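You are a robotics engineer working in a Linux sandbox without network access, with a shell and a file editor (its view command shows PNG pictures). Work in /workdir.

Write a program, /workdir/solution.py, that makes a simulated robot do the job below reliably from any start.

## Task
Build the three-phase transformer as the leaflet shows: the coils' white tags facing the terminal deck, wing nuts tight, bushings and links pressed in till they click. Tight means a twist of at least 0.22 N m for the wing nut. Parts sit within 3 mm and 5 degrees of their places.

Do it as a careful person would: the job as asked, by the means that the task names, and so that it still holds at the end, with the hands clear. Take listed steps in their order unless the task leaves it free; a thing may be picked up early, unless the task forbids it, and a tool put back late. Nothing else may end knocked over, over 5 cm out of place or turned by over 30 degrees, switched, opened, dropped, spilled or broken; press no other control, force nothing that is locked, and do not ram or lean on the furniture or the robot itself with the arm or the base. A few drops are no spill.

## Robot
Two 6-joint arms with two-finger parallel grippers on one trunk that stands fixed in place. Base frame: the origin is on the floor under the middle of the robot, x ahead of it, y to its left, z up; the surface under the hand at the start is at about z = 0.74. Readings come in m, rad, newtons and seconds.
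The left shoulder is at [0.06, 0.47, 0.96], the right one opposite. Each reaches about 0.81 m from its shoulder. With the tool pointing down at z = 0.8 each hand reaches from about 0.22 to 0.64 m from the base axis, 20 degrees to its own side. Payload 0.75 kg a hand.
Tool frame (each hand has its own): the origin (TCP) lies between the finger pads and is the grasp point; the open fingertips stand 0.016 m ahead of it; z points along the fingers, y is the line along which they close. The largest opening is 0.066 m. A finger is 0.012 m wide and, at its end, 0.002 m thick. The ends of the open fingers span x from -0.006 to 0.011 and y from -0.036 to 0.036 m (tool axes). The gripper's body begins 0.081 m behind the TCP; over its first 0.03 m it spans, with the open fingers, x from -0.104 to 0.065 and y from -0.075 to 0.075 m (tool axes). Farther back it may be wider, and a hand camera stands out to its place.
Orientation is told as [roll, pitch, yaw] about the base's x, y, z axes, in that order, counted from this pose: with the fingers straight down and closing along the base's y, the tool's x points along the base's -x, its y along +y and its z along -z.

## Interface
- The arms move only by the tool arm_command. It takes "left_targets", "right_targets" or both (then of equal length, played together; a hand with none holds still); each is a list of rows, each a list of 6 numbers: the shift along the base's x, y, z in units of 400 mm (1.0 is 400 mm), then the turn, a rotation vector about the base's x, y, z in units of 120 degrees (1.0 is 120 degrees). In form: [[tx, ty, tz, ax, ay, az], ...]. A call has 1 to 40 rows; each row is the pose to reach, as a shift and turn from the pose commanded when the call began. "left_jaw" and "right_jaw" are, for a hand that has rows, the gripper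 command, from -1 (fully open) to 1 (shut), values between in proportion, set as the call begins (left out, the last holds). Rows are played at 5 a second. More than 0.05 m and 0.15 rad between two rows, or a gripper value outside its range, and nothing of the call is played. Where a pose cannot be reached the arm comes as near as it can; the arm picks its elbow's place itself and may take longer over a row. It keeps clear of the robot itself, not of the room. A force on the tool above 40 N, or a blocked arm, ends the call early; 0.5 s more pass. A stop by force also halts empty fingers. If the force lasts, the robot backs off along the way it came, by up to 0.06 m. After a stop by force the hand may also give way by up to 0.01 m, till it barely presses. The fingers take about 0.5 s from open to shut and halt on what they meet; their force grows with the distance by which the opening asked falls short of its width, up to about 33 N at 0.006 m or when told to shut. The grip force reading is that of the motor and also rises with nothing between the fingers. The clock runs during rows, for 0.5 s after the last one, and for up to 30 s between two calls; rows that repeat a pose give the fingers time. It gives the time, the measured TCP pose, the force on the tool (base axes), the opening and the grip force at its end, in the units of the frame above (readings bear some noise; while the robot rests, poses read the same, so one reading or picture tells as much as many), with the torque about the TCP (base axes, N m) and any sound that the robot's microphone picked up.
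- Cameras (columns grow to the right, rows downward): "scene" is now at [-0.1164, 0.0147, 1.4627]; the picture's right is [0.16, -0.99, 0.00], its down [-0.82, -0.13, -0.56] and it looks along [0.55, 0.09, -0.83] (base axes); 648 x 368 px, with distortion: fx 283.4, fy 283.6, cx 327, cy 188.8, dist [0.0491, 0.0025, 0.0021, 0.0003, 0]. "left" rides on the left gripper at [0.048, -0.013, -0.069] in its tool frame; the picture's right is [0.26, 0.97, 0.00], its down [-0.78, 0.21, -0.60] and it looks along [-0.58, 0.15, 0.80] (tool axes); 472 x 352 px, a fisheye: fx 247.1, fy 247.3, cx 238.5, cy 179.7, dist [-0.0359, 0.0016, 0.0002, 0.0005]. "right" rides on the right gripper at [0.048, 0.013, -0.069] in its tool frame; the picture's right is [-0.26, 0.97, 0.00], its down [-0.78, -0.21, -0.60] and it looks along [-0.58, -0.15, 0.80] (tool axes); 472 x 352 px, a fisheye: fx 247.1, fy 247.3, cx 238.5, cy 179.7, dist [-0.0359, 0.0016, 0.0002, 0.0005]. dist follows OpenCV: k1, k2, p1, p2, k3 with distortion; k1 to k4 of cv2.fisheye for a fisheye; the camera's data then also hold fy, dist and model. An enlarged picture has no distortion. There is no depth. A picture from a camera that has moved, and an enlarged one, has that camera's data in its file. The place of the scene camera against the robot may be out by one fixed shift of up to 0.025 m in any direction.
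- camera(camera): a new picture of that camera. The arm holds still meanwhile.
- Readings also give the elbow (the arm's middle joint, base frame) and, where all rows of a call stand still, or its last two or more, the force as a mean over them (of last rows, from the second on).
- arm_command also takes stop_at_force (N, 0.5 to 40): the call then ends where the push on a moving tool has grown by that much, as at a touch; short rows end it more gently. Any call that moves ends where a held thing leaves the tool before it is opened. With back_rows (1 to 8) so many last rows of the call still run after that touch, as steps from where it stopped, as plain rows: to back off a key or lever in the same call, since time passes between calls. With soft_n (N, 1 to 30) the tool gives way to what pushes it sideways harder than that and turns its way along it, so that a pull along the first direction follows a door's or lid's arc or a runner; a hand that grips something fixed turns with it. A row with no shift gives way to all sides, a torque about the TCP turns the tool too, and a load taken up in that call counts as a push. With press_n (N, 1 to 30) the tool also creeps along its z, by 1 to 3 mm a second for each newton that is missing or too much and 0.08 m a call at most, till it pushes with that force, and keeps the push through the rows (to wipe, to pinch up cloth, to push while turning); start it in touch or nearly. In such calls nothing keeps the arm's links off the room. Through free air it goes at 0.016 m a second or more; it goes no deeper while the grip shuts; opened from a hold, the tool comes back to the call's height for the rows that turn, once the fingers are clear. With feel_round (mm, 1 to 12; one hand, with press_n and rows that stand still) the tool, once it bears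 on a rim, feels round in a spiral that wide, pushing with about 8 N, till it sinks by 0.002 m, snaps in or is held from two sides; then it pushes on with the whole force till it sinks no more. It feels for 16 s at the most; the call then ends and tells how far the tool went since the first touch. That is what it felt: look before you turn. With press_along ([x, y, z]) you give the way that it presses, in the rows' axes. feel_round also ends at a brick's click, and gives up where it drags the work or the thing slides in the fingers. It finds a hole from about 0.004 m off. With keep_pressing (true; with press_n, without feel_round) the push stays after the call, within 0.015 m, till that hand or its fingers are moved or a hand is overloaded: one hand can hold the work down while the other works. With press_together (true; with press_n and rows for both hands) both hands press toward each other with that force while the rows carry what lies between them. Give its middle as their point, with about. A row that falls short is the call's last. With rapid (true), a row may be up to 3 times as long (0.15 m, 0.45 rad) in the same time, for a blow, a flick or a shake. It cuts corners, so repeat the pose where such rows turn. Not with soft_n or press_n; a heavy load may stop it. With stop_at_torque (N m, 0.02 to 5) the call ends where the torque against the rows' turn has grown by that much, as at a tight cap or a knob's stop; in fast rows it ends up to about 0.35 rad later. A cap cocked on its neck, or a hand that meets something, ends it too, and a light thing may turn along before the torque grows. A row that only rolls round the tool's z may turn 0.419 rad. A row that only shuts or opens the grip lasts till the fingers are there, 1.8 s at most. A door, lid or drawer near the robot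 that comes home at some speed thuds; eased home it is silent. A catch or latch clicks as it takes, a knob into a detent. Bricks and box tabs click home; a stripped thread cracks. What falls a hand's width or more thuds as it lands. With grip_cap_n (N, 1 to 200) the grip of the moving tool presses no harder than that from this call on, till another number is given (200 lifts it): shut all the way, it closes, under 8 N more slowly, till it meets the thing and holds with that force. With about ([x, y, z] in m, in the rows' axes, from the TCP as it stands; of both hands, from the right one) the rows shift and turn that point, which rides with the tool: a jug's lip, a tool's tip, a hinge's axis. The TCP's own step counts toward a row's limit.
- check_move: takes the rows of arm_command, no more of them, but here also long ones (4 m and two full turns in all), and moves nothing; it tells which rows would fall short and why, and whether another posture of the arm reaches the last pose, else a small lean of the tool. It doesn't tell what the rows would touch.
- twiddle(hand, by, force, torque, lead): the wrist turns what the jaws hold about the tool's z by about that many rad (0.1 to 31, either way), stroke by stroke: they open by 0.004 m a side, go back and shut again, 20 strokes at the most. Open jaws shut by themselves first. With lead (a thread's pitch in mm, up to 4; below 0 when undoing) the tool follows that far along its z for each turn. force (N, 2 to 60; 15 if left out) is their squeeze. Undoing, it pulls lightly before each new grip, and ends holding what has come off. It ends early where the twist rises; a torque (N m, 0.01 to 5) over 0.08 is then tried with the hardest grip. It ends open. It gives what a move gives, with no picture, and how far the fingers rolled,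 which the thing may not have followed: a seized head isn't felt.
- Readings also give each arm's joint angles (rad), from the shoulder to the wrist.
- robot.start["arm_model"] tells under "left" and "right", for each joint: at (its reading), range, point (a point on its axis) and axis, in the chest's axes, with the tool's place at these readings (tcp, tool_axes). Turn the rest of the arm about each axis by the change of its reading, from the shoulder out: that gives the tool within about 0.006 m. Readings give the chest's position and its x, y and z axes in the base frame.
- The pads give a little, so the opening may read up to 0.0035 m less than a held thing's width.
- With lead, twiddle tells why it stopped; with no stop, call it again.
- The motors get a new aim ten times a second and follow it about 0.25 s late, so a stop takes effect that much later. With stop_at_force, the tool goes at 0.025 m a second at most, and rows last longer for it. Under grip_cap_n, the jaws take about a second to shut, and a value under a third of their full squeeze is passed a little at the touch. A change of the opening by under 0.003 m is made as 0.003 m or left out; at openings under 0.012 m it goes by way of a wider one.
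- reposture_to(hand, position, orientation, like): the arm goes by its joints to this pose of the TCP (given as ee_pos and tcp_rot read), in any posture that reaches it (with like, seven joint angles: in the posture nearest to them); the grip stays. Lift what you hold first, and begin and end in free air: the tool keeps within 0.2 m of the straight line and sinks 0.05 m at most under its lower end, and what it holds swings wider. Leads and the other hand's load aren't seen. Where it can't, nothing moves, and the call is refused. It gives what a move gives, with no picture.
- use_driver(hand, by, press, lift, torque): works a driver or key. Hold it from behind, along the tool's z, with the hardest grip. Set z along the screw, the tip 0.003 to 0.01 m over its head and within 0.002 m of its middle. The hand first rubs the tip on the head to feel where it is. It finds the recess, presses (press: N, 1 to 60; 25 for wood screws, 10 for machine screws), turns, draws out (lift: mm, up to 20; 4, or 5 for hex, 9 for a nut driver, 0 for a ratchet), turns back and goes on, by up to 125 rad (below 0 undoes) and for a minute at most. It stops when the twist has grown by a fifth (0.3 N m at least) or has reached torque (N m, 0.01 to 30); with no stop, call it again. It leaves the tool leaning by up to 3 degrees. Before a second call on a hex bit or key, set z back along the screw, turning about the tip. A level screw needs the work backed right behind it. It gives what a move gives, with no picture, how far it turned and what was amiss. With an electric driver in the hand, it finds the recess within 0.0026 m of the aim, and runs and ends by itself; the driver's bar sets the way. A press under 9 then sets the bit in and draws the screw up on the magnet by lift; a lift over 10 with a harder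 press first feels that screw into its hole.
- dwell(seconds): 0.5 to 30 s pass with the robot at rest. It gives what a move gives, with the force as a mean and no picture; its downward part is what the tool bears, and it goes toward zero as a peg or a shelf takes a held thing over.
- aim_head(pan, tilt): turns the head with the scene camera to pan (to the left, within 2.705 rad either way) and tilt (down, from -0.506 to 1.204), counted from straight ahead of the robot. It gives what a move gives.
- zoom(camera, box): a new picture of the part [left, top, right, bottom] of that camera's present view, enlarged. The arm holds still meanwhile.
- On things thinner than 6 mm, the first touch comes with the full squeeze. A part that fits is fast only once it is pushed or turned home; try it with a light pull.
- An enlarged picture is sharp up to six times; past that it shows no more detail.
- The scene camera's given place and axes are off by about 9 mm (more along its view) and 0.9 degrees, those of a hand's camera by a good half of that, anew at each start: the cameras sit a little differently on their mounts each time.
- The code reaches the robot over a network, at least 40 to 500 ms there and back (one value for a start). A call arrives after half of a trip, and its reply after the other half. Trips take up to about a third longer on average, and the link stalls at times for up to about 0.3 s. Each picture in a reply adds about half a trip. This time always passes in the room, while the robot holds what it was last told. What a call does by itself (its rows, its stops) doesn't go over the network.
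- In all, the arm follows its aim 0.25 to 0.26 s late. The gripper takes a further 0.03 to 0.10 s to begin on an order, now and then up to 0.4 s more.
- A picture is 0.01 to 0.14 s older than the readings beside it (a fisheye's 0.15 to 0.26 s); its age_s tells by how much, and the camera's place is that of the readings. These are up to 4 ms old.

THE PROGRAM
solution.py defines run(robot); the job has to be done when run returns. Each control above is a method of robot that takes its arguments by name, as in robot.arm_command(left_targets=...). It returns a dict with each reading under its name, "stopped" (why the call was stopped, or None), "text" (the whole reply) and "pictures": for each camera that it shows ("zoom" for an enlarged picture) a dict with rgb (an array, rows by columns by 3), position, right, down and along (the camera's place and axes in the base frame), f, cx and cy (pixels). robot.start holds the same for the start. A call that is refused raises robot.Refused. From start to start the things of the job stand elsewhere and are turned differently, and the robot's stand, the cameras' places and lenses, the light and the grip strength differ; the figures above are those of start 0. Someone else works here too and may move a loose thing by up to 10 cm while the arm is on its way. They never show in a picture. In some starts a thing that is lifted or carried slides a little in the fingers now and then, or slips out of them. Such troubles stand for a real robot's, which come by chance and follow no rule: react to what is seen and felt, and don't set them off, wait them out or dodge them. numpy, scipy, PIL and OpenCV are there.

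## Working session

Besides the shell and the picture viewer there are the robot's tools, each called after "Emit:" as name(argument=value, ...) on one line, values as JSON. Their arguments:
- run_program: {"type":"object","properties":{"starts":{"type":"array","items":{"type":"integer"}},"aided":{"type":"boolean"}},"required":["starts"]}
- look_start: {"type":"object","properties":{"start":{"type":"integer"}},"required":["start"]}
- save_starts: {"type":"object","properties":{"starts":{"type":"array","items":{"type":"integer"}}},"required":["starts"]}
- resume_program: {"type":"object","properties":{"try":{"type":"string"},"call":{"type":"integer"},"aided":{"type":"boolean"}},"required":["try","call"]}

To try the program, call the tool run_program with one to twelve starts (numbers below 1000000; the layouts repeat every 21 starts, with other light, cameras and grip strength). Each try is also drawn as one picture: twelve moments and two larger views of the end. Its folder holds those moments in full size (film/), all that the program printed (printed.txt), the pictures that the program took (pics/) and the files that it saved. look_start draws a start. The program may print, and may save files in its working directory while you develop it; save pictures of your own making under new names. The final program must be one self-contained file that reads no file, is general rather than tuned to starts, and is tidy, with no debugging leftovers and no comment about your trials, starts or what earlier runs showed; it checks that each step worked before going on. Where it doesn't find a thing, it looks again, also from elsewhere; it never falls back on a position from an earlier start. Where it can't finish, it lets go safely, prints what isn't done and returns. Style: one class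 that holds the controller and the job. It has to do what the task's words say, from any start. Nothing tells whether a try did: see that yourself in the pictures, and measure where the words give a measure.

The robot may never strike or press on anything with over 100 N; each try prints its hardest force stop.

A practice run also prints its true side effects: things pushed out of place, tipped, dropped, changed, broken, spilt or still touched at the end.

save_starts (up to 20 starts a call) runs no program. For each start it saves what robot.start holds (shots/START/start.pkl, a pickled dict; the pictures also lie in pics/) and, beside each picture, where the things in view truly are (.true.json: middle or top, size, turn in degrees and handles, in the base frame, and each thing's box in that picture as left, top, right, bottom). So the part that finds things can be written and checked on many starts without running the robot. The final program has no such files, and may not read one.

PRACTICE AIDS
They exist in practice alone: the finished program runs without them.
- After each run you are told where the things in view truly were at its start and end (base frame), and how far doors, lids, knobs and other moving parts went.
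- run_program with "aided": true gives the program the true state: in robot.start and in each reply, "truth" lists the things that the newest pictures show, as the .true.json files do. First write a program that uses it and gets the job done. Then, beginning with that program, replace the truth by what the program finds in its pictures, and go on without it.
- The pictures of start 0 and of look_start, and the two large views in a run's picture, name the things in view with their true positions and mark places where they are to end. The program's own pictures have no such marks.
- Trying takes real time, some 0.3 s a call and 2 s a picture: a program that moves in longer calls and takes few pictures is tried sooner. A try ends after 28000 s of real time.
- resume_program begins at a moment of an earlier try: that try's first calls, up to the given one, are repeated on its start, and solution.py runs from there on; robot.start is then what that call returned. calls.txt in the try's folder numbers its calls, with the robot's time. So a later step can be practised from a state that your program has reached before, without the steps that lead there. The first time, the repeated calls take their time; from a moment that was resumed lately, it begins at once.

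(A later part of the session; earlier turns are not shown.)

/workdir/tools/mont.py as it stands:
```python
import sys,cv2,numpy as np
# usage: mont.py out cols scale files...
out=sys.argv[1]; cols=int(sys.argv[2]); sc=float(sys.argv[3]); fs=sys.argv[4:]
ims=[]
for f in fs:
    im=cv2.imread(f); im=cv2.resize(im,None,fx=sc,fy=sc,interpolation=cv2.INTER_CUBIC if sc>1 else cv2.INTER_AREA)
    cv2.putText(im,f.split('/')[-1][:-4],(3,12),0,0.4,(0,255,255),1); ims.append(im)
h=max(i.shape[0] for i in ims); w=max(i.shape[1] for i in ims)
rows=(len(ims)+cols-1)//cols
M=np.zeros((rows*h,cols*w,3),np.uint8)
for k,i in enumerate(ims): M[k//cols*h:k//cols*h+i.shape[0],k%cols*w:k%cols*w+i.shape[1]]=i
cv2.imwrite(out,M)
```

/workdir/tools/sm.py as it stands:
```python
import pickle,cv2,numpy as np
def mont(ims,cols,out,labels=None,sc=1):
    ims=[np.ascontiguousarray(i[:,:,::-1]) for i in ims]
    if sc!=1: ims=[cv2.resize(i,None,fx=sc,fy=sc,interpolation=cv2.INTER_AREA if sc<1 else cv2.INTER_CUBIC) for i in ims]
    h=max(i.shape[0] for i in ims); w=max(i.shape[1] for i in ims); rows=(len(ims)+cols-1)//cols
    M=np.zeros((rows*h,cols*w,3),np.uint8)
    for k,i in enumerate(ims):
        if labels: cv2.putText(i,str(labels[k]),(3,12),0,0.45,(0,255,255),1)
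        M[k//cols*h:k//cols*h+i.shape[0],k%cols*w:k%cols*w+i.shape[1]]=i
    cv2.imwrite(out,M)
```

```bash
cd /workdir && cat src/vision.py src/shapes.py; cat tools/dev.py exp/common.py exp/full.py build.sh
```

```text
# ---------------------------------------------------------------- matching shapes to pictures

TABLE_COLOUR = np.array([0.72, 0.88, 1.10])
# For each paint: its tint, how far that scatters, and the share of it that gloss may leave.
TINTS = {"grey": (-0.01, -0.09, 0.1, 0.3), "steel": (0.0, -0.04, 0.12, 0.3), "white": (0.02, 0.02, 0.1, 0.0),
         "brown": (0.37, 0.3, 0.12, 0.55), "maroon": (0.63, 0.31, 0.15, 0.55), "blue": (-0.26, -0.57, 0.09, 0.8),
         "brass": (0.21, 0.5, 0.12, 0.55), "tan": (0.15, 0.33, 0.09, 0.6), "copper": (0.48, 0.5, 0.12, 0.55),
         "yellow": (0.2, 0.66, 0.12, 0.55), "green": (-0.64, 0.06, 0.14, 0.55), "red": (0.71, 0.31, 0.13, 0.55),
         "dark": (0.04, 0.02, 0.14, 0.55), "table": (-0.13, -0.25, 0.05, 0.75)}
TINT_TABLE = np.array([TINTS[p] for p in PAINTS], np.float32)


def tint(rgb):
    top = rgb.max(-1) + 0.04
    return np.stack([(rgb[..., 0] - rgb[..., 1]) / top, ((rgb[..., 0] + rgb[..., 1]) / 2 - rgb[..., 2]) / top], -1)


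def likeness(tints, paint):
    """How well tints fit a paint, from 0 to 1."""
    wanted, spread = TINT_TABLE[paint, :2], TINT_TABLE[paint, 2]
    share = np.clip((tints * wanted).sum(-1) / ((wanted ** 2).sum(-1) + 1e-6), TINT_TABLE[paint, 3], 1.25)
    return np.exp(-0.5 * ((tints - share[..., None] * wanted) ** 2).sum(-1) / spread ** 2)


def camera_pose(picture):
    left, _, right = np.linalg.svd(np.array([picture["right"], picture["down"], picture["along"]]).T)
    return pose(picture["position"], left @ right)


def frame_box(lens, where, points):
    """The box round these points in the whole picture of a camera with this lens and pose."""
    local = apply(inverse(where), points)
    local[:, 2] = np.maximum(local[:, 2], 0.2 * np.linalg.norm(local, axis=1))
    matrix = np.array([[lens["f"], 0, lens["cx"]], [0, lens["fy"], lens["cy"]], [0, 0, 1]])
    mapping = cv2.fisheye.projectPoints if lens["model"] == "fisheye" else cv2.projectPoints
    pixels = mapping(local[None], np.zeros(3), np.zeros(3), matrix, np.array(lens["dist"], float))[0].reshape(-1, 2)
    size = np.array(lens["rgb"].shape[1::-1])
    return np.r_[np.clip(pixels.min(0), 0, size - 40), np.clip(pixels.max(0), 40, size)]


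def table_gains(rgb):
    """Colour gains that give the table its usual colour."""
    pixels = rgb.reshape(-1, 3) + 1.0
    red, green, blue = pixels.T
    table = pixels[(blue > red * 1.1) & (blue < red * 2.1) & (green > red * 1.02) & (green < blue)]
    if len(table) < 500:
        return np.ones(3)
    gains = TABLE_COLOUR / np.median(table / table.mean(1, keepdims=True), 0)
    return gains / gains.mean()


def make_view(picture, where, gains):
    rgb = (picture["rgb"] / 255.0 * gains).astype(np.float32)
    return SimpleNamespace(rgb=rgb, where=where, f=picture["f"], centre=np.array([picture["cx"], picture["cy"]]) - 0.5,
                           size=np.array(rgb.shape[1::-1]), blurred={})


def smoothed(view, sigma):
    if sigma not in view.blurred:
        view.blurred[sigma] = cv2.GaussianBlur(view.rgb, (0, 0), sigma)
    return view.blurred[sigma]


def project(view, points):
    local = apply(inverse(view.where), points)
    depth = np.maximum(local[..., 2:], 1e-3)
    return local[..., :2] / depth * view.f + view.centre, depth[..., 0]


def sample(image, pixels):
    return cv2.remap(image, np.ascontiguousarray(pixels, np.float32), None, cv2.INTER_LINEAR,
                     borderMode=cv2.BORDER_REPLICATE)


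def outline(view, body, where, others=(), most=500):
    """The body's edge points that this view shows, with their normals in the picture, pointing off the paint."""
    rows, eye = body.edges, apply(inverse(where), view.where[:3, 3])
    sight = unit(eye - rows[:, :3])
    first, second = (sight * rows[:, 6:9]).sum(1), (sight * rows[:, 9:12]).sum(1)
    crease = (rows[:, 17] > 0) & (np.minimum(first, second) > 0.08)
    index = np.nonzero(((first > 0) != (second > 0)) | crease)[0]
    points = apply(where, rows[index, :3])
    pixels, depth = project(view, points)
    inside = (depth > 0.015) & (pixels > 3).all(1) & (pixels < view.size - 4).all(1)
    index, points = index[inside], points[inside]
    for blocker, place, grow in [(body, where, -0.0002)] + list(others):
        free = ~hidden(view.where[:3, 3], points, blocker, place, grow)
        index, points = index[free], points[free]
    if len(index) > most:
        index = index[np.linspace(0, len(index) - 1, most).astype(int)]
    rows, crease, front = rows[index], crease[index], first[index] > 0
    pixels, _ = project(view, apply(where, rows[:, :3]))
    along = unit(project(view, apply(where, rows[:, :3] + 1e-4 * rows[:, 3:6]))[0] - pixels)
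    normals = np.column_stack([along[:, 1], -along[:, 0]])
    away = np.where(crease[:, None], -rows[:, 12:15], rows[:, 6:9] + rows[:, 9:12])
    normals *= np.sign(((project(view, apply(where, rows[:, :3] + 1e-4 * away))[0] - pixels) * normals).sum(1))[:, None]
    return SimpleNamespace(index=index, points=rows[:, :3], pixels=pixels, normals=normals, crease=crease,
                           paint=np.where(front, rows[:, 15], rows[:, 16]).astype(int))


def edge_strength(inner, outer, paint, crease):
    contrast = np.linalg.norm(inner - outer, axis=-1) / (inner.max(-1) + outer.max(-1) + 0.15)
    own = likeness(tint(inner), paint)
    other = np.where(crease, 1, 1 - 0.6 * likeness(tint(outer), paint))
    return contrast / (contrast + 0.12) * (0.1 + 0.9 * own) * other


def find_edges(view, seen, reach):
    """For each outline point: how far along its normal the best edge lies, and how clear that is."""
    steps = np.arange(-reach - 3, reach + 4)
    along = np.column_stack([-seen.normals[:, 1], seen.normals[:, 0]])
    line = seen.pixels[:, None] + steps[:, None] * seen.normals[:, None]
    colours = sum(sample(smoothed(view, 0.7), line + k * along[:, None]) for k in (-1.0, 0.0, 1.0)) / 3
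    slope = np.linalg.norm(colours[:, 2:] - colours[:, :-2], axis=2)[:, 1:-1]
    before, here, after = slope[:, :-2], slope[:, 1:-1], slope[:, 2:]
    strength = edge_strength(colours[:, 1:-5], colours[:, 5:-1], seen.paint[:, None], seen.crease[:, None])
    strength = strength * ((here >= before) & (here > after))
    shift = steps[3:-3] + 0.5 * (before - after) / np.minimum(before - 2 * here + after, -1e-6)
    best = np.argmax(strength * np.exp(-0.5 * (steps[3:-3] / (0.6 * reach)) ** 2), axis=1)
    row = np.arange(len(best))
    return np.where(strength[row, best] > 0, shift[row, best], reach), strength[row, best]


def nudged(where, step, pivot):
    """The pose shifted by step[:3] and turned by step[3:] about the pivot."""
    rotation = turn(step[3:])
    return pose(pivot + step[:3] + rotation @ (where[:3, 3] - pivot), rotation @ where[:3, :3])


def offset(where, origin, pivot):
    """The step that nudges origin to where."""
    return np.r_[apply(where @ inverse(origin), pivot) - pivot, turn_of(where[:3, :3] @ origin[:3, :3].T)]


def belief(shift, angle, axes=np.eye(3)):
    """Information matrix of a pose known to so many mm and degrees along and about these axes."""
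    weights = np.r_[np.broadcast_to(np.multiply(shift, MM), 3), np.broadcast_to(np.radians(angle), 3)] ** -2.0
    both = np.kron(np.eye(2), axes)
    return both @ np.diag(weights) @ both.T


def refine(views, body, start, expected, prior, others=(), reaches=(8, 6, 4, 3, 3)):
    """Fit the body's pose to the edges in the views; prior tells how firmly the expected pose is held."""
    where, pivot = start, apply(expected, body.middle)
    result = SimpleNamespace(where=start, score=0.0, count=0, support=0.0, information=prior)
    for reach in reaches:
        slopes, misses, strengths = [], [], []
        for view in views:
            seen = outline(view, body, where, others)
            if len(seen.index) == 0:
                continue
            miss, strength = find_edges(view, seen, reach)
            points = apply(where, seen.points)
            depth = project(view, points)[1]
            across = np.column_stack([seen.normals * view.f, -(seen.normals * (seen.pixels - view.centre)).sum(1)])
            push = across @ view.where[:3, :3].T / depth[:, None]
            slopes.append(np.column_stack([push, np.cross(points - pivot, push)]))
            misses.append(miss)
            strengths.append(strength)
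        if sum(map(len, misses)) < 8:
            return result
        slope, miss, strength = np.vstack(slopes), np.concatenate(misses), np.concatenate(strengths)
        strayed, step = offset(where, expected, pivot), np.zeros(6)
        for scale in (0.7 * reach, 0.4 * reach, 0.25 * reach):
            weight = np.minimum(strength / 0.4, 1) ** 2 / (1 + ((miss - slope @ step) / scale) ** 2) ** 2 * 0.5
            information = slope.T @ (slope * weight[:, None]) + prior
            step = np.linalg.solve(information, slope.T @ (weight * miss) - prior @ strayed)
        where = nudged(where, step, pivot)
        agree = np.minimum(strength / 0.4, 1) * np.exp(-0.5 * ((miss - slope @ step) / 1.2) ** 2)
        result = SimpleNamespace(where=where, score=agree.mean(), count=len(agree), support=agree.sum(),
                                 information=information)
    return result


def slide(view, body, where, radius, others=(), cells=7):
    """Shift the body across the line of sight, by up to radius, to where its outline fits best."""
    seen = outline(view, body, where, others, most=150)
    if len(seen.index) < 8:
        return where, 0.0
    depth = np.median(project(view, apply(where, seen.points))[1])
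    cell = max(1.0, round(radius * view.f / depth / cells))
    grid = np.array(list(product(np.arange(-cells, cells + 1) * cell, repeat=2)))
    image = smoothed(view, min(0.5 * cell + 0.3, 3.3))
    spots, side = seen.pixels[:, None] + grid, (0.6 * cell + 1) * seen.normals[:, None]
    strength = edge_strength(sample(image, spots - side), sample(image, spots + side), seen.paint[:, None],
                             seen.crease[:, None]).mean(0)
    best = np.argmax(strength * (1 - 0.05 * (grid ** 2).sum(1) / (cells * cell) ** 2))
    return pose(view.where[:3, :2] @ grid[best] * depth / view.f) @ where, strength[best]
# ---------------------------------------------------------------- shapes
# A shape holds convex solids (for sight lines and clearances) and points along its edges,
# each with the two faces that meet there (for matching pictures). Sizes are given in mm.

MM = 0.001
PAINTS = ["grey", "steel", "white", "brown", "maroon", "blue", "brass", "tan", "copper", "yellow", "green", "red",
          "dark", "table"]


def edge_rows(a, b, normals, into, paints, sharp, step):
    """Rows of point, tangent, two normals, the way into the first face, two paints and sharpness."""
    a, b = np.atleast_2d(a), np.atleast_2d(b)
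    count = max(1, int(round(np.linalg.norm(b[0] - a[0]) / step)))
    rest = np.column_stack([unit(b - a), np.atleast_2d(normals[0]), np.atleast_2d(normals[1]), np.atleast_2d(into),
                            np.tile([PAINTS.index(paints[0]), PAINTS.index(paints[1]), sharp], (len(a), 1))])
    return np.vstack([np.column_stack([(a + (b - a) * (i + 0.5) / count) * MM, rest]) for i in range(count)])


def hull(corners, paint, step=3.0, sharp=False, seen=True):
    corners = np.asarray(corners, float)
    outer = ConvexHull(corners)
    rows = [np.zeros((0, 18))]
    for i, (face, beside) in enumerate(zip(outer.simplices, outer.neighbors) if seen else ()):
        for k, j in enumerate(beside):
            first, second = outer.equations[i, :3], outer.equations[j, :3]
            if j > i and first @ second < 0.9995:
                a, b = corners[np.delete(face, k)]
                into = np.cross(first, unit(b - a))
                into *= np.sign(into @ (corners[face[k]] - a))
                rows.append(edge_rows(a, b, (first, second), into, (paint, paint), sharp and first @ second < 0.5, step))
    return SimpleNamespace(edges=np.vstack(rows), solids=[corners[outer.vertices] * MM])


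def box(xs, ys, zs, paint, bevel=0.0, **options):
    low, high = np.array([xs, ys, zs], float).T
    signs = np.array(list(product((-1, 1), repeat=3)))
    corners = [(low + high) / 2 + signs * ((high - low) / 2 - bevel * (1 - axis)) for axis in np.eye(3)]
    return hull(np.unique(np.vstack(corners), axis=0), paint, **options)


def lathe(profile, at=(0, 0), step=3.0, solids=(), creases=()):
    """A turned shape. The profile lists (radius, height, paint of the face that follows), outside going up.

    Solids are (bore, [(radius, height), ...]) for each convex stretch.
    """
    sides = 48 if max(p[0] for p in profile) > 8 else 24
    angle = np.arange(sides) * 2 * np.pi / sides
    half = np.pi / sides
    centre = np.array([*at, 0.0])

    def around(radial, axial, phase):
        return np.column_stack([radial * np.cos(angle + phase), radial * np.sin(angle + phase), np.full(sides, axial)])

    rz = np.array([p[:2] for p in profile], float)
    ways = unit(np.diff(rz, axis=0))
    rows = []
    for i, (dr, dz) in enumerate(ways):
        paint = profile[i][2]
        if abs(dz) > 0.2:
            rows.append(edge_rows(around(*rz[i], 0) + centre, around(*rz[i + 1], 0) + centre,
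                                  (around(dz, -dr, half), around(dz, -dr, -half)), around(1, 0, np.pi / 2),
                                  (paint, paint), False, step))
        if i:
            (pr, pz), before = ways[i - 1], profile[i - 1][2]
            marked = before != paint or i in creases
            if marked or pr * dz - pz * dr > 0.01:
                ring, along = around(*rz[i], half) + centre, around(0.01, 0, half + np.pi / 2)
                every = max(1, int(step / (2 * half * rz[i, 0])))
                rows.append(edge_rows(ring - along, ring + along, (around(dz, -dr, half), around(pz, -pr, half)),
                                      around(dr, dz, half), (paint, before), marked, step)[::every])
    blocks = []
    for bore, outline in solids:
        rings = np.array([around(r, z, 0)[::sides // 12] + centre for r, z in outline])
        if bore:
            inner = np.array([around(bore * 1.04, z, 0)[::sides // 12] + centre for z in (outline[0][1], outline[-1][1])])
            both = np.concatenate([rings, inner])
            blocks += [both[:, [k - 1, k]].reshape(-1, 3) * MM for k in range(12)]
        else:
            blocks.append(rings.reshape(-1, 3) * MM)
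    return SimpleNamespace(edges=np.vstack(rows), solids=blocks)


def rod(radius, zs, paint, at=(0, 0), bevel=0.0, step=3.0):
    top = [(radius, zs[1] - bevel), (radius - bevel, zs[1])] if bevel else [(radius, zs[1])]
    outline = [(radius, zs[0])] + top
    return lathe([(r, z, paint) for r, z in [(0, zs[0])] + outline + [(0, zs[1])]], at, step, [(0, outline)])


def shape(*pieces):
    solids = [s for p in pieces for s in p.solids]
    planes = [np.unique(ConvexHull(s).equations.round(7), axis=0) for s in solids]
    most = max(map(len, planes))
    middles = np.array([(s.min(0) + s.max(0)) / 2 for s in solids])
    corners = np.vstack(solids)
    return SimpleNamespace(
        edges=np.vstack([p.edges for p in pieces]), solids=solids, corners=corners, middles=middles,
        planes=np.array([np.vstack([p] + [p[:1]] * (most - len(p))) for p in planes]),
        radii=np.array([np.linalg.norm(s - m, axis=1).max() for s, m in zip(solids, middles)]),
        halves=np.array([np.ptp(s, axis=0) / 2 for s in solids]),
        middle=(corners.min(0) + corners.max(0)) / 2, reach=np.linalg.norm(np.ptp(corners, axis=0)) / 2)


def hidden(eye, points, body, where, grow):
    """Which points lie behind the body, grown by that much, as seen from the eye."""
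    back = inverse(where)
    eye, points = apply(back, eye), apply(back, points)
    rays = points - eye
    length = np.linalg.norm(rays, axis=1)
    to_middle = body.middles - eye
    ahead = np.clip(rays @ to_middle.T / length[:, None], 0, length[:, None])
    off = (to_middle ** 2).sum(1) - 2 * ahead * (rays @ to_middle.T) / length[:, None] + ahead ** 2
    ray, solid = np.nonzero(off < (body.radii + max(grow, 0)) ** 2)
    planes = body.planes[solid]
    height = planes[:, :, :3] @ eye + planes[:, :, 3] - grow
    rate = np.einsum("nkc,nc->nk", planes[:, :, :3], rays[ray])
    cross = -height / np.where(np.abs(rate) < 1e-12, 1e-12, rate)
    enter = np.where(rate < -1e-12, cross, 0).max(1, initial=0)
    leave = np.where(rate >= -1e-12, cross, 1).min(1, initial=1)
    result = np.zeros(len(points), bool)
    result[ray[(enter < leave) & (enter < 1 - (0.0006 + 3 * max(grow, 0)) / length[ray])]] = True
    return result


def skin(solids, spacing):
    """Points about that far apart all over the solids' faces."""
    points = []
    for solid in solids:
        for corners in solid[ConvexHull(solid).simplices]:
            count = int(np.linalg.norm(corners - np.roll(corners, 1, 0), axis=1).max() / spacing * 2) + 1
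            shares = np.array([(i, j, count - i - j) for i in range(count + 1) for j in range(count + 1 - i)])
            points.append(shares @ corners / count)
    points = np.vstack(list(solids) + points)
    first = np.unique(np.floor(points / spacing).astype(int), axis=0, return_index=True)[1]
    return points[np.union1d(first, np.arange(sum(map(len, solids))))]


def clearance(points, margins, things, limit=0.012):
    """The least room, up to limit, between points with their margins and these placed shapes."""
    least, low, high = limit, points.min(0), points.max(0)
    for body, where, *_ in things:
        middle, span = apply(where, body.middle), body.reach + limit + margins.max()
        if np.linalg.norm(middle - np.clip(middle, low, high)) > span:
            continue
        close = ((points - middle) ** 2).sum(1) < span ** 2
        local, spare = apply(inverse(where), points[close]), margins[close]
        boxed = np.abs(local[:, None] - body.middles) - body.halves < (limit + spare)[:, None, None]
        point, solid = np.nonzero(boxed.all(2))
        planes = body.planes[solid]
        gaps = (np.einsum("nkc,nc->nk", planes[:, :, :3], local[point]) + planes[:, :, 3]).max(1) - spare[point]
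        least = gaps.min(initial=least)
    return least


# ================================================================ DEV ONLY
import pickle, time, os
np.set_printoptions(suppress=True, linewidth=200, precision=2)


_refine = refine


def refine(views, body, *a, **k):
    r = _refine(views, body, *a, **k)
    for v in views:
        if hasattr(v, 'fits') and len(v.fits) < 80:
            v.fits.append(([n for n, b in SHAPES.items() if b is body] + ['base' if body is BASE else 'x'])[0:1] + [r.where, r.score, r.support])
    return r


class Dev(TransformerBuilder):
    def __init__(s, robot):
        s.out = open('say.txt', 'w'); s.n = 0; s.log = []; s.views = []; s.last = robot.start; s.t0 = time.time()
        super().__init__(robot)

    def call(s, name, **k):
        r = super().call(name, **k); s.n += 1
        if 'left_ee_pos' in r: s.last = r
        if 'truth' in r: s.truth = r['truth']
        extra = [l for l in r['text'].split('\n') if not l.startswith(('left', 'right', 'time', 'chest', 'head', 'stops so far')) and name not in ('zoom', 'camera')]
        if extra or r.get('stopped'): s.say('   robot:', name, extra, r.get('stopped') or '')
        s.log.append(dict(n=s.n, name=name, args=k, motors=[a.motors for a in s.arms], reply={a: b for a, b in r.items() if a not in ('pictures', 'text', 'truth')}))
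        return r

    def say(s, *a): print(f"[{s.n} v{len(s.views) - 1} {s.last['time']:.0f}s]", *a, flush=True, file=s.out)

    def glide(s, arm, goal, *a, **k):
        ok = super().glide(arm, goal, *a, **k); m = offset(s.tool(arm), goal, goal[:3, 3]) * 1000
        s.say('     glide', ok, 'err', m[:3].round(1), m[3:].round(), 'F', arm.force.round(), 'w', round(arm.opening * 1000, 1)); return ok

    def travel(s, *a, **k):
        ok = super().travel(*a, **k)
        if not ok: s.say('  travel failed')
        return ok

    def sight_part(s, arm, part, *a):
        r = super().sight_part(arm, part, *a); m = offset(r.where, part.where, middle_of(part))
        s.say('   part', part.kind, f'{r.score:.2f}/{r.count}', (m[:3] * 1000).round(1), np.degrees(m[3:]).round(1)); return r

    def sight_load(s, arm, *a):
        g = arm.grip; ok = super().sight_load(arm, *a); m = offset(arm.grip, g, apply(g, SHAPES[arm.held.kind].middle))
        s.say('   load', ok, round(max(f[2] for f in s.views[-1]['fits']), 2), len(s.views[-1]['fits']), (m[:3] * 1000).round(1), np.degrees(m[3:]).round(1)); return ok

    def sight_seat(s, arm, place):
        b = super().sight_seat(arm, place); f = s.views[-1]['fits'][-1]; m = offset(f[1], s.base, apply(s.base @ place.where, (0, 0, place.mouth)))
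        s.say('   seat', f'{f[2]:.2f}/{f[3]:.0f}', (m[:3] * 1000).round(1), np.degrees(m[3:]).round(1)); return b

    def press(s, arm, goal, forces, *a, **k):
        s.say('    press from', round(s.height(arm, goal) * 1000, 1)); s.ref = goal
        w = super().press(arm, goal, forces, *a, **k); s.say('    press', w, 'to', round(s.height(arm, goal) * 1000, 1)); return w

    def follow(s, arm, path, press=0.0, **k):
        r = super().follow(arm, path, press=press, **k)
        if press > 0.9 and k.get('rest'):
            m = offset(s.tool(arm), s.ref, s.ref[:3, 3]) * 1000; s.say('       push', press, m[:3].round(1), m[3:].round(), 'F', arm.force.round(), 'w', round(arm.opening * 1000, 1))
        return r

    def lower(s, arm):
        s.say('TROUBLE lower'); super().lower(arm)

    def put_away(s, arm):
        s.say('  put away, strength', round(arm.strength, 1)); super().put_away(arm)

    def carry_out(s, m, place=None):
        s.checkpoint()
        if m.stroke is not None:
            s.say('MOVE', m.part.kind, m.arm.hand, 'slide', f'{m.cost:.1f}', (middle_of(m.part) * 1000).round(), desc(m.take), (m.stroke * 1000).round(), f'w{m.width*1000:.0f} gain {m.gain:.2f}'); s.ref = m.take
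            return super().carry_out(m, place)
        s.say('MOVE', m.part.kind, m.arm.hand, 'rough' if m.grip is None else f'seat d{m.release.gap*1000:.0f} L{m.release.lean}' if m.release else 'relay', f'{m.cost:.1f}', (middle_of(m.part) * 1000).round(), desc(m.take), desc(m.put), (m.end[:3, 3] * 1000).round(), f'w{m.width*1000:.0f} a{m.aside*1000:.0f} M{strain(solve_arm(m.arm.hand, m.take), WEIGHTS.get(m.part.kind, 0)):.1f}/{m.arm.strength:.1f}')
        return super().carry_out(m, place)

    def set_jaws(s, arm, opening):
        super().set_jaws(arm, opening)
        if opening == 0: s.say('     shut w', round(arm.opening * 1000, 1), 'g', s.last[arm.hand + '_gripper_force'], 'T', arm.torque)

    def best_stroke(s, *a):
        s.checkpoint('nut on'); r = super().best_stroke(*a); s.say('   sweep', r[0].hand, round(np.degrees(r[1][0] - r[1][-1])), [desc(chain(r[0].hand, r[2][i])[0]) for i in (0, len(r[2]) // 2, -1)]); return r

    def sight_nut(s, arm, nut):
        ok = super().sight_nut(arm, nut); s.say('    nut', ok, round(max(f[2] for f in s.views[-1]['fits']), 2), 'yaw', round(np.degrees(np.arctan2(nut.where[1, 0], nut.where[0, 0]))) % 180, 'z', round((nut.where[2, 3] - 0.873) * 1000, 1), s.true_of('nut', middle_of(nut))); return ok

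    def stroke(s, arm, postures):
        n = s.n; r = super().stroke(arm, postures); s.say('    stroke', len(postures) * 6 - 6, 'twist', r, 'calls', s.n - n); return r

    def true_of(s, kind, near):
        T = [t for t in getattr(s, 'truth', []) if dict(green='green outer', yellow='yellow outer', red='red outer').get(kind, kind) in t['name'] and np.linalg.norm(np.array(t['centre']) - near) < 0.03]
        return [('TRUE', [round(c * 1000) for c in t['centre']], t['yaw'], t.get('tilt')) for t in T]

    def inspect(s, place, part=None):
        ok = super().inspect(place, part); home = s.base @ place.where; p = [p for p in s.parts if p.perch is place]
        m = offset(p[-1].where, home, middle_of(p[-1])) if p else np.zeros(6)
        s.say('INSPECT', place.kind, ok, round(max(f[2] for f in s.views[-1]['fits']), 2), (m[:3] * 1000).round(1), np.degrees(m[3:]).round(1), s.true_of(place.kind, apply(home, SHAPES[place.kind].middle))); return ok

    def survey(s):
        super().survey(); s.say('SURVEY missing', [k for k in KIT if s.missing(k)])

    def search(s, kinds):
        n = len(s.views); super().search(kinds)
        if len(s.views) > n: s.say('SEARCH', len(s.views) - n, 'missing', [k for k in KIT if s.missing(k)])

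    def recover(s, place):
        s.tries = getattr(s, 'tries', 0) + 1; super().recover(place)
        if s.tries > 3: raise RuntimeError('dev: enough tries')

    def fill(s, place):
        s.tries = 0
        if place.kind == 'nut' and s.open_seats(['yoke']): return
        try: super().fill(place)
        except RuntimeError as e:
            s.say('GAVE UP', place.kind, e)
            if any(a.held for a in s.arms): raise

    def peek(s, point, r=0.06): return s.scene_view(np.asarray(point) + r * CUBE)

    def keep(s, view, camera):
        s.views.append(dict(n=s.n, camera=camera, rgb=cv2.imencode('.png', (np.clip(view.rgb, 0, 1) * 255).astype(np.uint8))[1], where=view.where, f=view.f, centre=view.centre,
                            base=s.base, tools=[s.tool(a) for a in s.arms], openings=[a.opening for a in s.arms], held=[(a.held.kind, a.grip) if a.held else None for a in s.arms],
                            parts=[dict(kind=p.kind, where=p.where) for p in s.parts]))
        view.fits = s.views[-1]['fits'] = []
        return view

    def scene_view(s, *a, **k): return s.keep(super().scene_view(*a, **k), 'scene')

    def hand_view(s, arm, *a, **k): return s.keep(super().hand_view(arm, *a, **k), arm.hand)

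    def checkpoint(s, label=''):
        state = {k: v for k, v in vars(s).items() if k not in ('robot', 'log', 'views', 'last', 'out', 'n', 'truth')}
        pickle.dump(state, open(f'ckpt_{s.n}.pkl', 'wb')); label and s.say('checkpoint', label)

    def restore(s, path):
        vars(s).update(pickle.load(open('/workdir/runs/' + path, 'rb'))); s.reserved = []; s.t0 = time.time()
        if 'left_ee_pos' in s.robot.start: s.take_readings(s.robot.start)

    def finish(s):
        pickle.dump(s.log, open('log.pkl', 'wb')); pickle.dump(s.views, open('views.pkl', 'wb')); s.say('real', round(time.time() - s.t0))


def run(robot):
    global print
    import builtins
    job = Dev(robot); plain = builtins.print

    def print(*a, **k):
        if 'file' not in k: job.say('TROUBLE', *a)
        plain(*a, **k)
    try:
        experiment(job)
    except Exception:
        import traceback; job.say('CRASH', traceback.format_exc()[-700:]); raise
    finally:
        job.finish()


def desc(T): return f'h{np.degrees(np.arctan2(T[1,2],T[0,2])):.0f}t{np.degrees(np.arccos(-T[2,2])):.0f}'+('F' if T[2,0]>0 else '')
def go_on(s, kinds=KIT):
    for place in s.open_seats(kinds): s.fill(place)
    for arm in s.arms: s.park(arm)
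def experiment(s):
    s.build()
#!/bin/bash
# build.sh [experiment file]  -> solution.py (dev build if an experiment is given)
cd /workdir
P=""; for f in head kin shapes vision models consts grips finding control survey planning handling mounting job; do [ -f src/$f.py ] && P="$P src/$f.py"; done
python - $1 $P <<'F'
import sys
a=sys.argv[1:]; exp=a.pop(0) if not a[0].startswith('src/') else None
out=''
for f in a:
    t=open(f).read().strip('\n')
    out+=('' if not out else '\n\n' if t.startswith('    ') or f.endswith(('kin.py','consts.py')) else '\n\n\n')+t
out+='\n'+(open('tools/dev.py').read()+'\n\n'+open('exp/common.py').read()+'\n\n'+open(exp).read() if exp else '\n\ndef run(robot):\n    TransformerBuilder(robot).build()\n')
compile(out,'solution.py','exec'); open('solution.py','w').write(out)
F
```

```bash
cd /workdir && cat tools/vw.py tools/off.py tools/pl1.py tools/rep.py tools/ed.py | cut -c1-260; awk -F'[][ ]' '{ if ($2>=255 && $2<=320) print }' runs/023_start8/say.txt | cut -c1-220
```

```text
"""vw.py run first last [cols] [scale] [raw]: montage of logged views with the best fit drawn in"""
from lib import *
V=pickle.load(open(f'../runs/{sys.argv[1]}/views.pkl','rb')); ims=[]; labs=[]
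idx=[i for part in sys.argv[2].split(',') for i in (range(int(part.split('-')[0]),int(part.split('-')[-1])+1))]
cols=int(sys.argv[3]) if len(sys.argv)>3 else 4; sc=float(sys.argv[4]) if len(sys.argv)>4 else 0.7
for i in idx:
    if i>=len(V): break
    r=V[i]; rgb=cv2.imdecode(r['rgb'],1); v=SimpleNamespace(rgb=(rgb/255).astype(np.float32),where=r['where'],f=r['f'],centre=r['centre'],size=np.array(rgb.shape[1::-1]),blurred={})
    items=[]; lab=f"{i} {r['camera'][0]}"
    if r['fits'] and len(sys.argv)<=5:
        f=max(r['fits'],key=lambda f:f[2]); oth=[(fingers_shape(round(o/MM)),t,0.001) for o,t in zip(r['openings'],r['tools'])]
        items=[(BASE if f[0]=='base' else SHAPES[f[0]],f[1],oth)]; lab+=f' {f[0]} {f[2]:.2f}'
    im=overlay(v,items,1)
    if im.shape[1]>472: im=im[:,88:560]
    ims.append(im); labs.append(lab)
mont(ims,cols,'../v/t0.png',labs,sc)
"""offline planner harness: s=offline(k) gives a builder with the surveyed layout k"""
import os,sys,subprocess,pickle,time
src=''
for f in 'head kin shapes vision models consts grips finding control survey planning handling mounting job'.split():
    if os.path.exists(f'/workdir/src/{f}.py'): src+=open(f'/workdir/src/{f}.py').read()+'\n\n'
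open('/tmp/offsrc.py','w').write(src); exec(compile(src,'/tmp/offsrc.py','exec'))
from sm import mont
np.set_printoptions(suppress=True,linewidth=170,precision=3)
def offline(k):
    st=pickle.load(open(f'/workdir/shots/{k}/start.pkl','rb')); s=TransformerBuilder(SimpleNamespace(start=st))
    s.base,P,s.top=pickle.load(open(f'/workdir/v/lay{k}.pkl','rb')); s.fixtures=[PLATFORM,(LEAFLET,s.base)]
    s.parts=[SimpleNamespace(kind=p.kind,where=resting(p.kind,KIT[p.kind].ups[0],middle_of(p),np.arctan2(p.where[1,0],p.where[0,0])),seat=None,perch=None) for p in P]
    return s
def desc(T): return f'h{np.degrees(np.arctan2(T[1,2],T[0,2])):.0f}t{np.degrees(np.arccos(-T[2,2])):.0f}'+('F' if T[2,0]>0 else '')
def at(run,call):
    """state of a run at a call (from the last checkpoint, log and views)"""
    import glob; d=f'/workdir/runs/{run}/'; n=max(k for k in (int(f.split('_')[-1][:-4]) for f in glob.glob(d+'ckpt_*')) if k<=call)
    s=TransformerBuilder.__new__(TransformerBuilder); vars(s).update(pickle.load(open(d+f'ckpt_{n}.pkl','rb'))); s.reserved=[]
    if n<call:
        L=pickle.load(open(d+'log.pkl','rb')); V=[v for v in pickle.load(open(d+'views.pkl','rb')) if v['n']<=call][-1]
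        s.take_readings([e['reply'] for e in L[:call] if 'left_ee_pos' in e['reply']][-1])
        for a,h in zip(s.arms,V['held']):
            if h: a.held=min(s.loose(h[0]),key=lambda p:np.linalg.norm(p.where[:3,3]-s.tool(a)[:3,3])); a.grip=h[1]
    return s
"""dry run of the whole plan on the offline layouts"""
from off import *
def do(m):
    if m.stroke is not None: m.part.where=pose(m.stroke)@m.part.where; return f'[S {m.part.kind[:3]} {m.cost:.1f} {m.arm.hand[0]}{desc(m.take)} w{m.width*1000:.0f} {m.stroke[0]*100:.0f},{m.stroke[1]*100:.0f}]'
    m.part.where=m.end
    return f'[R {m.part.kind[:3]} {m.cost:.1f} {desc(m.take)} r{np.degrees(np.arcsin(m.take[2,1])):.0f} w{m.width*1000:.0f}]' if m.grip is None else '' if m.release else 'v'
for k in sys.argv[1:]:
    s=offline(int(k)) if ':' not in k else at(k.split(':')[0],int(k.split(':')[1])); t0=time.time(); out=[]
    for p in s.loose(): p.where=grounded(p.kind,p.where)
    for _ in range(8):
        H=[p for p in s.loose() if p.kind!='rest' and s.hemmed_in(p)]; m=next(filter(None,map(s.plan_shift,H)),None)
        if H: out.append('EARLY '+','.join(p.kind for p in H)+(do(m) if m else ':none'))
        if not m: break
    for place in s.open_seats():
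        o=place.kind[:3]
        for i in range(12):
            m=s.next_move(place)
            if m is None:
                p=(s.loose(place.kind) or [None])[0]
                if p: o+=f':NONE({middle_of(p)[:2]})'; p.where=s.base@place.where; p.seat=place
                break
            o+=do(m)
            if m.release:
                o+=f'{m.cost-RELAY_COST:.0f}'+(f'd{m.release.gap*1000:.0f}' if m.release.gap else '')+(f'({desc(m.put)} L{m.release.lean})' if place.kind=='yoke' else ''); m.part.where=s.base@place.where; m.part.seat=place; break
        out.append(o)
    print(k,' '.join(out),f't{time.time()-t0:.0f}',flush=True)
"""rep.py run-number [starts]: compact report"""
import sys,glob,re
for d in sorted(glob.glob(f'/workdir/runs/{int(sys.argv[1]):03d}_start*'),key=lambda d:int(d.split('start')[1])):
    if len(sys.argv)>2 and d.split('start')[1] not in sys.argv[2:]: continue
    try: L=open(d+'/say.txt').read().split('\n')
    except FileNotFoundError: continue
    out=[]
    for l in L:
        m=re.match(r'\[(\d+) v(-?\d+) (\d+)s\] (.*)',l)
        if not m:
            if l.strip(): out.append('\n'+l[:150])
            continue
        n,v,t,x=m.groups()
        if x.startswith('MOVE'): w=x.split(); out.append({'rough':'R','slide':'S','relay':'v','seat':''}[w[3]]+(w[1][:3] if w[3]!='relay' else ''))
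        elif x.startswith('INSPECT'): out.append('ok' if ' True ' in x else f'\n  <{n} v{v} {x[:130]}>')
        elif x.startswith(('TROUBLE','GAVE','CRASH','SEARCH')) or (x.startswith('SURVEY') and '[]' not in x): out.append(f'\n  <{n} v{v} {x[:110]}>')
        elif 'robot:' in x and 'snap' not in x and 'torque' not in x: out.append(f'[{n}:'+re.sub(r'stopped in row \d+ \(\w+ hand\): |the commanded.*','',x.split("['")[1] if "['" in x else x)[:48]+']')
        elif x.startswith('real'): out.append(f'| {t}s {x}')
    print(d.split('/')[-1],' '.join(out))
def sub(f,a,b):
    f='/workdir/'+(f if '/' in f else 'src/'+f); s=open(f).read(); assert s.count(a)==1,(f,a,s.count(a)); open(f,'w').write(s.replace(a,b))
def cut(f,a,b,new):
    f='/workdir/'+(f if '/' in f else 'src/'+f); s=open(f).read(); i=s.index(a); j=s.index(b,i) if b else len(s); open(f,'w').write(s[:i]+new+s[j:])
[255 v82 517s]      glide True err [ 0.1 -1.3 -0.6] [ 1. -6. -5.] F [-8.  5. -3.] w 57.3
[256 v82 518s]      glide True err [ 0.  -1.1 -1.2] [ 1. -2. -1.] F [ 3. -2. -3.] w 57.3
[257 v82 520s]      glide True err [-1.5  0.6 -5.6] [9. 7. 1.] F [-4.  3. -2.] w 57.3
[258 v82 522s]      glide True err [-1.9  0.6 -2.9] [ 6.  5. -1.] F [-1.  1. -0.] w 57.3
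[260 v82 526s]      glide True err [-2.9 -1.  -1.9] [ 3.  0. -7.] F [ 8. -6. -2.] w 66.0
[262 v83 533s] INSPECT green True 0.73 [ 0.3 -0.3 -0.1] [-0.2  0.5 -0.2] [('TRUE', [570, 20, 813], -90.0, 0)]
[262 v83 533s] MOVE yellow left seat d0 L0 2.6 [393. 133. 769.] h78t35 h-45t35 [567.  88. 785.] w58 a0 M10.7/12.2
[265 v84 541s]    part yellow 0.80/232 [-2.5  0.8 -1. ] [-0.  -0.3  1.9]
[266 v84 543s]      glide True err [ 1.1 -0.9  4.2] [ 1. -1.  0.] F [ 4. -8. -2.] w 66.0
[267 v85 543s]    part yellow 0.74/230 [-0.4  0.3  0. ] [0.1 0.  0.3]
[268 v85 545s]      glide True err [-0.5  1.1 -1.5] [ 0.  2. -0.] F [ 4. -6. -2.] w 66.0
[269 v85 546s]      shut w 57.3 g 33.1 T [-0.05 -0.01 -0.02]
[270 v85 548s]      glide True err [-0.9  1.1 -1.7] [ 4.  3. -2.] F [ 1.  0. -6.] w 57.3
[271 v86 548s]    load True 0.72 4 [-0.1 -0.1 -0.1] [ 0.8 -0.   1.1]
[272 v86 552s]    robot: arm_command ['stopped in row 15 (left hand): the held thing left the tool; the commanded pose is now the measured one'] stopped in row 15 (left hand): the held thing left the tool; the commanded 
[272 v86 552s] TROUBLE yellow: the part slipped out of the fingers
[274 v86 556s]      glide True err [-1.5  2.4 -9.9] [15. 18.  1.] F [ 0.  0. -3.] w 16.0
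[283 v94 562s] SURVEY missing []
[283 v94 562s] MOVE yellow left seat d0 L0 2.9 [403. 217. 769.] h-76t35F h-75t35F [567.  88. 785.] w58 a0 M7.6/12.2
[286 v95 571s]    part yellow 0.61/191 [-2.5  0.1 -0.6] [ 1.1 -1.1 -0. ]
[287 v95 573s]      glide True err [-2.3  0.8 -0.7] [3. 3. 1.] F [-2.  1.  2.] w 66.0
[288 v96 573s]    part yellow 0.56/184 [-0.1  0.3  0.4] [-0.   0.2  0. ]
[289 v96 574s]      glide True err [-0.   0.5 -0.1] [ 1. -6. -4.] F [-3.  1.  2.] w 66.0
[290 v96 575s]      shut w 57.0 g 32.7 T [ 0.    0.09 -0.08]
[291 v96 577s]      glide True err [ 1.4 -0.5 -0.3] [5. 4. 4.] F [-0. -0. -6.] w 57.0
[292 v97 577s]    load True 0.51 7 [-1.4 -0.1  0.4] [-0.3  0.5 -0.2]
[294 v98 582s]    load True 0.62 2 [ 0.  -0.   0.1] [-0.  0. -0.]
[295 v98 584s]      glide True err [-1.3  0.2 -3.7] [ 6.  8. -4.] F [ 2. -1. -1.] w 57.0
[296 v99 584s]    load True 0.68 2 [-0.1 -0.  -0. ] [ 0.1 -0.1  0.1]
[297 v100 584s]    seat 0.59/254 [ 1.4 -2.2  3.3] [ 1.2 -0.7 -0.6]
[298 v100 586s]      glide True err [ 0.4 -0.9 -0.2] [-7.  0. -1.] F [-7.  4. -3.] w 57.0
[299 v100 587s]      glide True err [-0.3  0.1 -0.7] [ 2.  3. -3.] F [ 9. -4. -4.] w 57.0
[300 v100 588s]      glide True err [ 0.1 -1.   3.1] [ 2. -8. -2.] F [1. 0. 0.] w 57.0
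[300 v100 588s]     press from 60.1
[301 v100 590s]        push 3 [-1.2 -1.1 60. ] [ 1. -1. -3.] F [-1.  0.  1.] w 57.0
[302 v100 591s]        push 6 [-1.5 -0.4 59.3] [ 0.  2. -5.] F [-4.  2.  2.] w 57.0
[304 v100 592s]     press False to 59.3
[305 v100 593s]      glide True err [-0.2 -1.3 -0.2] [ 0. -6. -5.] F [ 1. -1. -7.] w 57.0
[306 v101 593s]    load True 0.65 2 [-0.3  0.1 -0.3] [-0.4 -1.3 -0.3]
[307 v102 593s]    seat 0.72/295 [ 1.1 -0.3  0.4] [ 0.3 -0.1 -0.1]
[308 v102 595s]      glide True err [-1.  -0.9 -0.1] [ 5.  1. -5.] F [ 9. -4. -4.] w 57.0
[309 v102 596s]      glide True err [-0.9 -0.7  0.5] [-1. -3. -2.] F [ 9. -5. -4.] w 57.0
[310 v102 597s]      glide True err [-0.1  0.1  0.6] [-3. -3.  2.] F [-5.  2. -3.] w 57.0
[311 v102 598s]      glide True err [-0.7  0.4 -0.2] [-1. -1.  3.] F [ 0. -1. -0.] w 57.0
[312 v102 602s]      glide True err [-0.5  0.8 -0.5] [-0.  1.  1.] F [-0.  2. -2.] w 57.0
[314 v102 605s]      glide True err [ 0.6 -0.8  1.7] [-7. -4. -2.] F [ 6. -4. -2.] w 66.0
[316 v103 612s] INSPECT yellow True 0.63 [0.3 0.4 1.6] [-0.1  0.4  0.3] [('TRUE', [571, 89, 813], 90.0, 180)]
[316 v103 612s] MOVE red left seat d15 L0 5.0 [638. 275. 769.] h-71t45 h-45t45 [567. -48. 800.] w58 a0 M11.5/12.2
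[319 v104 619s]    part red 0.76/239 [-2.8 -1.5 -0.3] [ 2.5 -1.  -0.6]
[320 v104 621s]      glide True err [0.6 0.8 0.4] [-7.  1.  5.] F [-4.  0.  1.] w 66.0
```

```bash
cd /workdir/tools && python vw.py 023_start8 84,86,95,96,97,98,103,83 4 0.8 raw
```

```text
(no output)
```

View /workdir/v/t0.png

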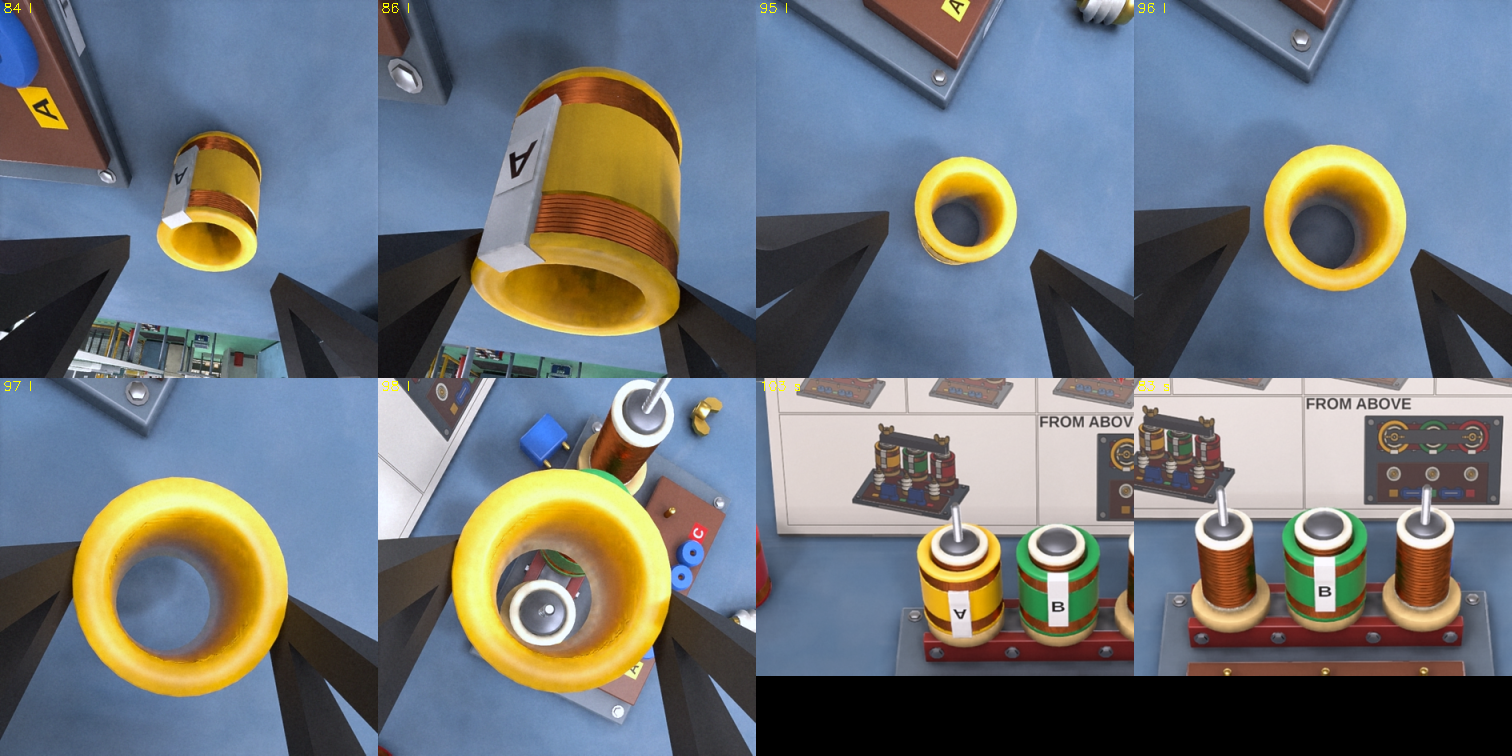

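```bash
cd /workdir/tools && grep -h -A14 "MOVE yoke" ../runs/023_start2/say.txt | cut -c1-170 | head -24; python vw.py 023_start2 105,106,117,118 4 0.8 && cp ../v/t0.png ../v/t1.png && python vw.py 023_start8 111,120,121 4 0.8 && python mont.py ../v/t2.png 1 1 ../v/t1.png ../v/t0.png
```

```text
[342 v104 594s] MOVE yoke right rough 3.9 [639. -91. 751.] h65t41 h-40t41 [320.  -0. 740.] w25 a0 M15.2/12.2
[345 v105 604s]    part yoke 0.51/225 [ 5.6  3.9 -3.4] [ 1.5 -5.5  0.6]
[346 v105 606s]      glide True err [ 1.3 -0.9 -0.6] [-3. -4. -8.] F [-6. -2.  2.] w 40.9
[347 v106 606s]    part yoke 0.45/192 [-5.7 -2.6  5. ] [-0.7  4.4 -0.5]
[348 v106 608s]      glide True err [ 0.3 -1.   0. ] [-1. -1.  6.] F [-5. -3.  2.] w 40.9
[349 v106 609s]      shut w 25.4 g 32.1 T [-0.07  0.19  0.17]
[350 v106 610s]      glide True err [ 9.7  7.4 -3.2] [ 7.  2. -3.] F [-7. -3. -4.] w 23.8
[352 v108 610s]    load True 0.5 8 [ 2.6  0.1 -1.2] [ 8.2  1.4 -6.3]
[352 v108 610s]   travel failed
[352 v108 610s] TROUBLE yoke: no way to the free place
[352 v108 610s]   put away, strength 12.2
[352 v108 610s]   put away, strength 12.2
[352 v108 610s] TROUBLE lower
[352 v108 610s]      glide False err [ 0. -0. 33.] [0. 0. 0.] F [-7. -3. -4.] w 23.8
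[354 v108 622s]      glide True err [-2.8  0.8  1.5] [-3.  3.  9.] F [ 8.  4. -3.] w 41.6
--
[365 v116 632s] MOVE yoke right rough 5.0 [663. -88. 751.] h35t41F h35t41F [400. 140. 740.] w25 a0 M15.4/12.2
[368 v117 646s]    part yoke 0.44/242 [ 2.6 -1.7 -0.1] [-0.5 -8.  -0.4]
[369 v117 648s]      glide True err [ 0.9 -0.3 -0.6] [-3. -2. -1.] F [-6. -3.  1.] w 39.6
[370 v118 648s]    part yoke 0.66/190 [-2.1 -1.3 -1.4] [ 0.2 -5.8  0.5]
[371 v118 649s]      glide True err [ 0.4 -0.8  1.4] [-7. -2.  6.] F [-6. -3.  2.] w 39.6
[372 v118 651s]      shut w 26.7 g 33.3 T [0.03 0.02 0.15]
[373 v118 652s]      glide True err [15.7  8.1  2.7] [ 11. -19.  -1.] F [-9. -5. -5.] w 23.8
[375 v120 652s]    load False 0.23 8 [-0. -0.  0.] [0. 0. 0.]
```

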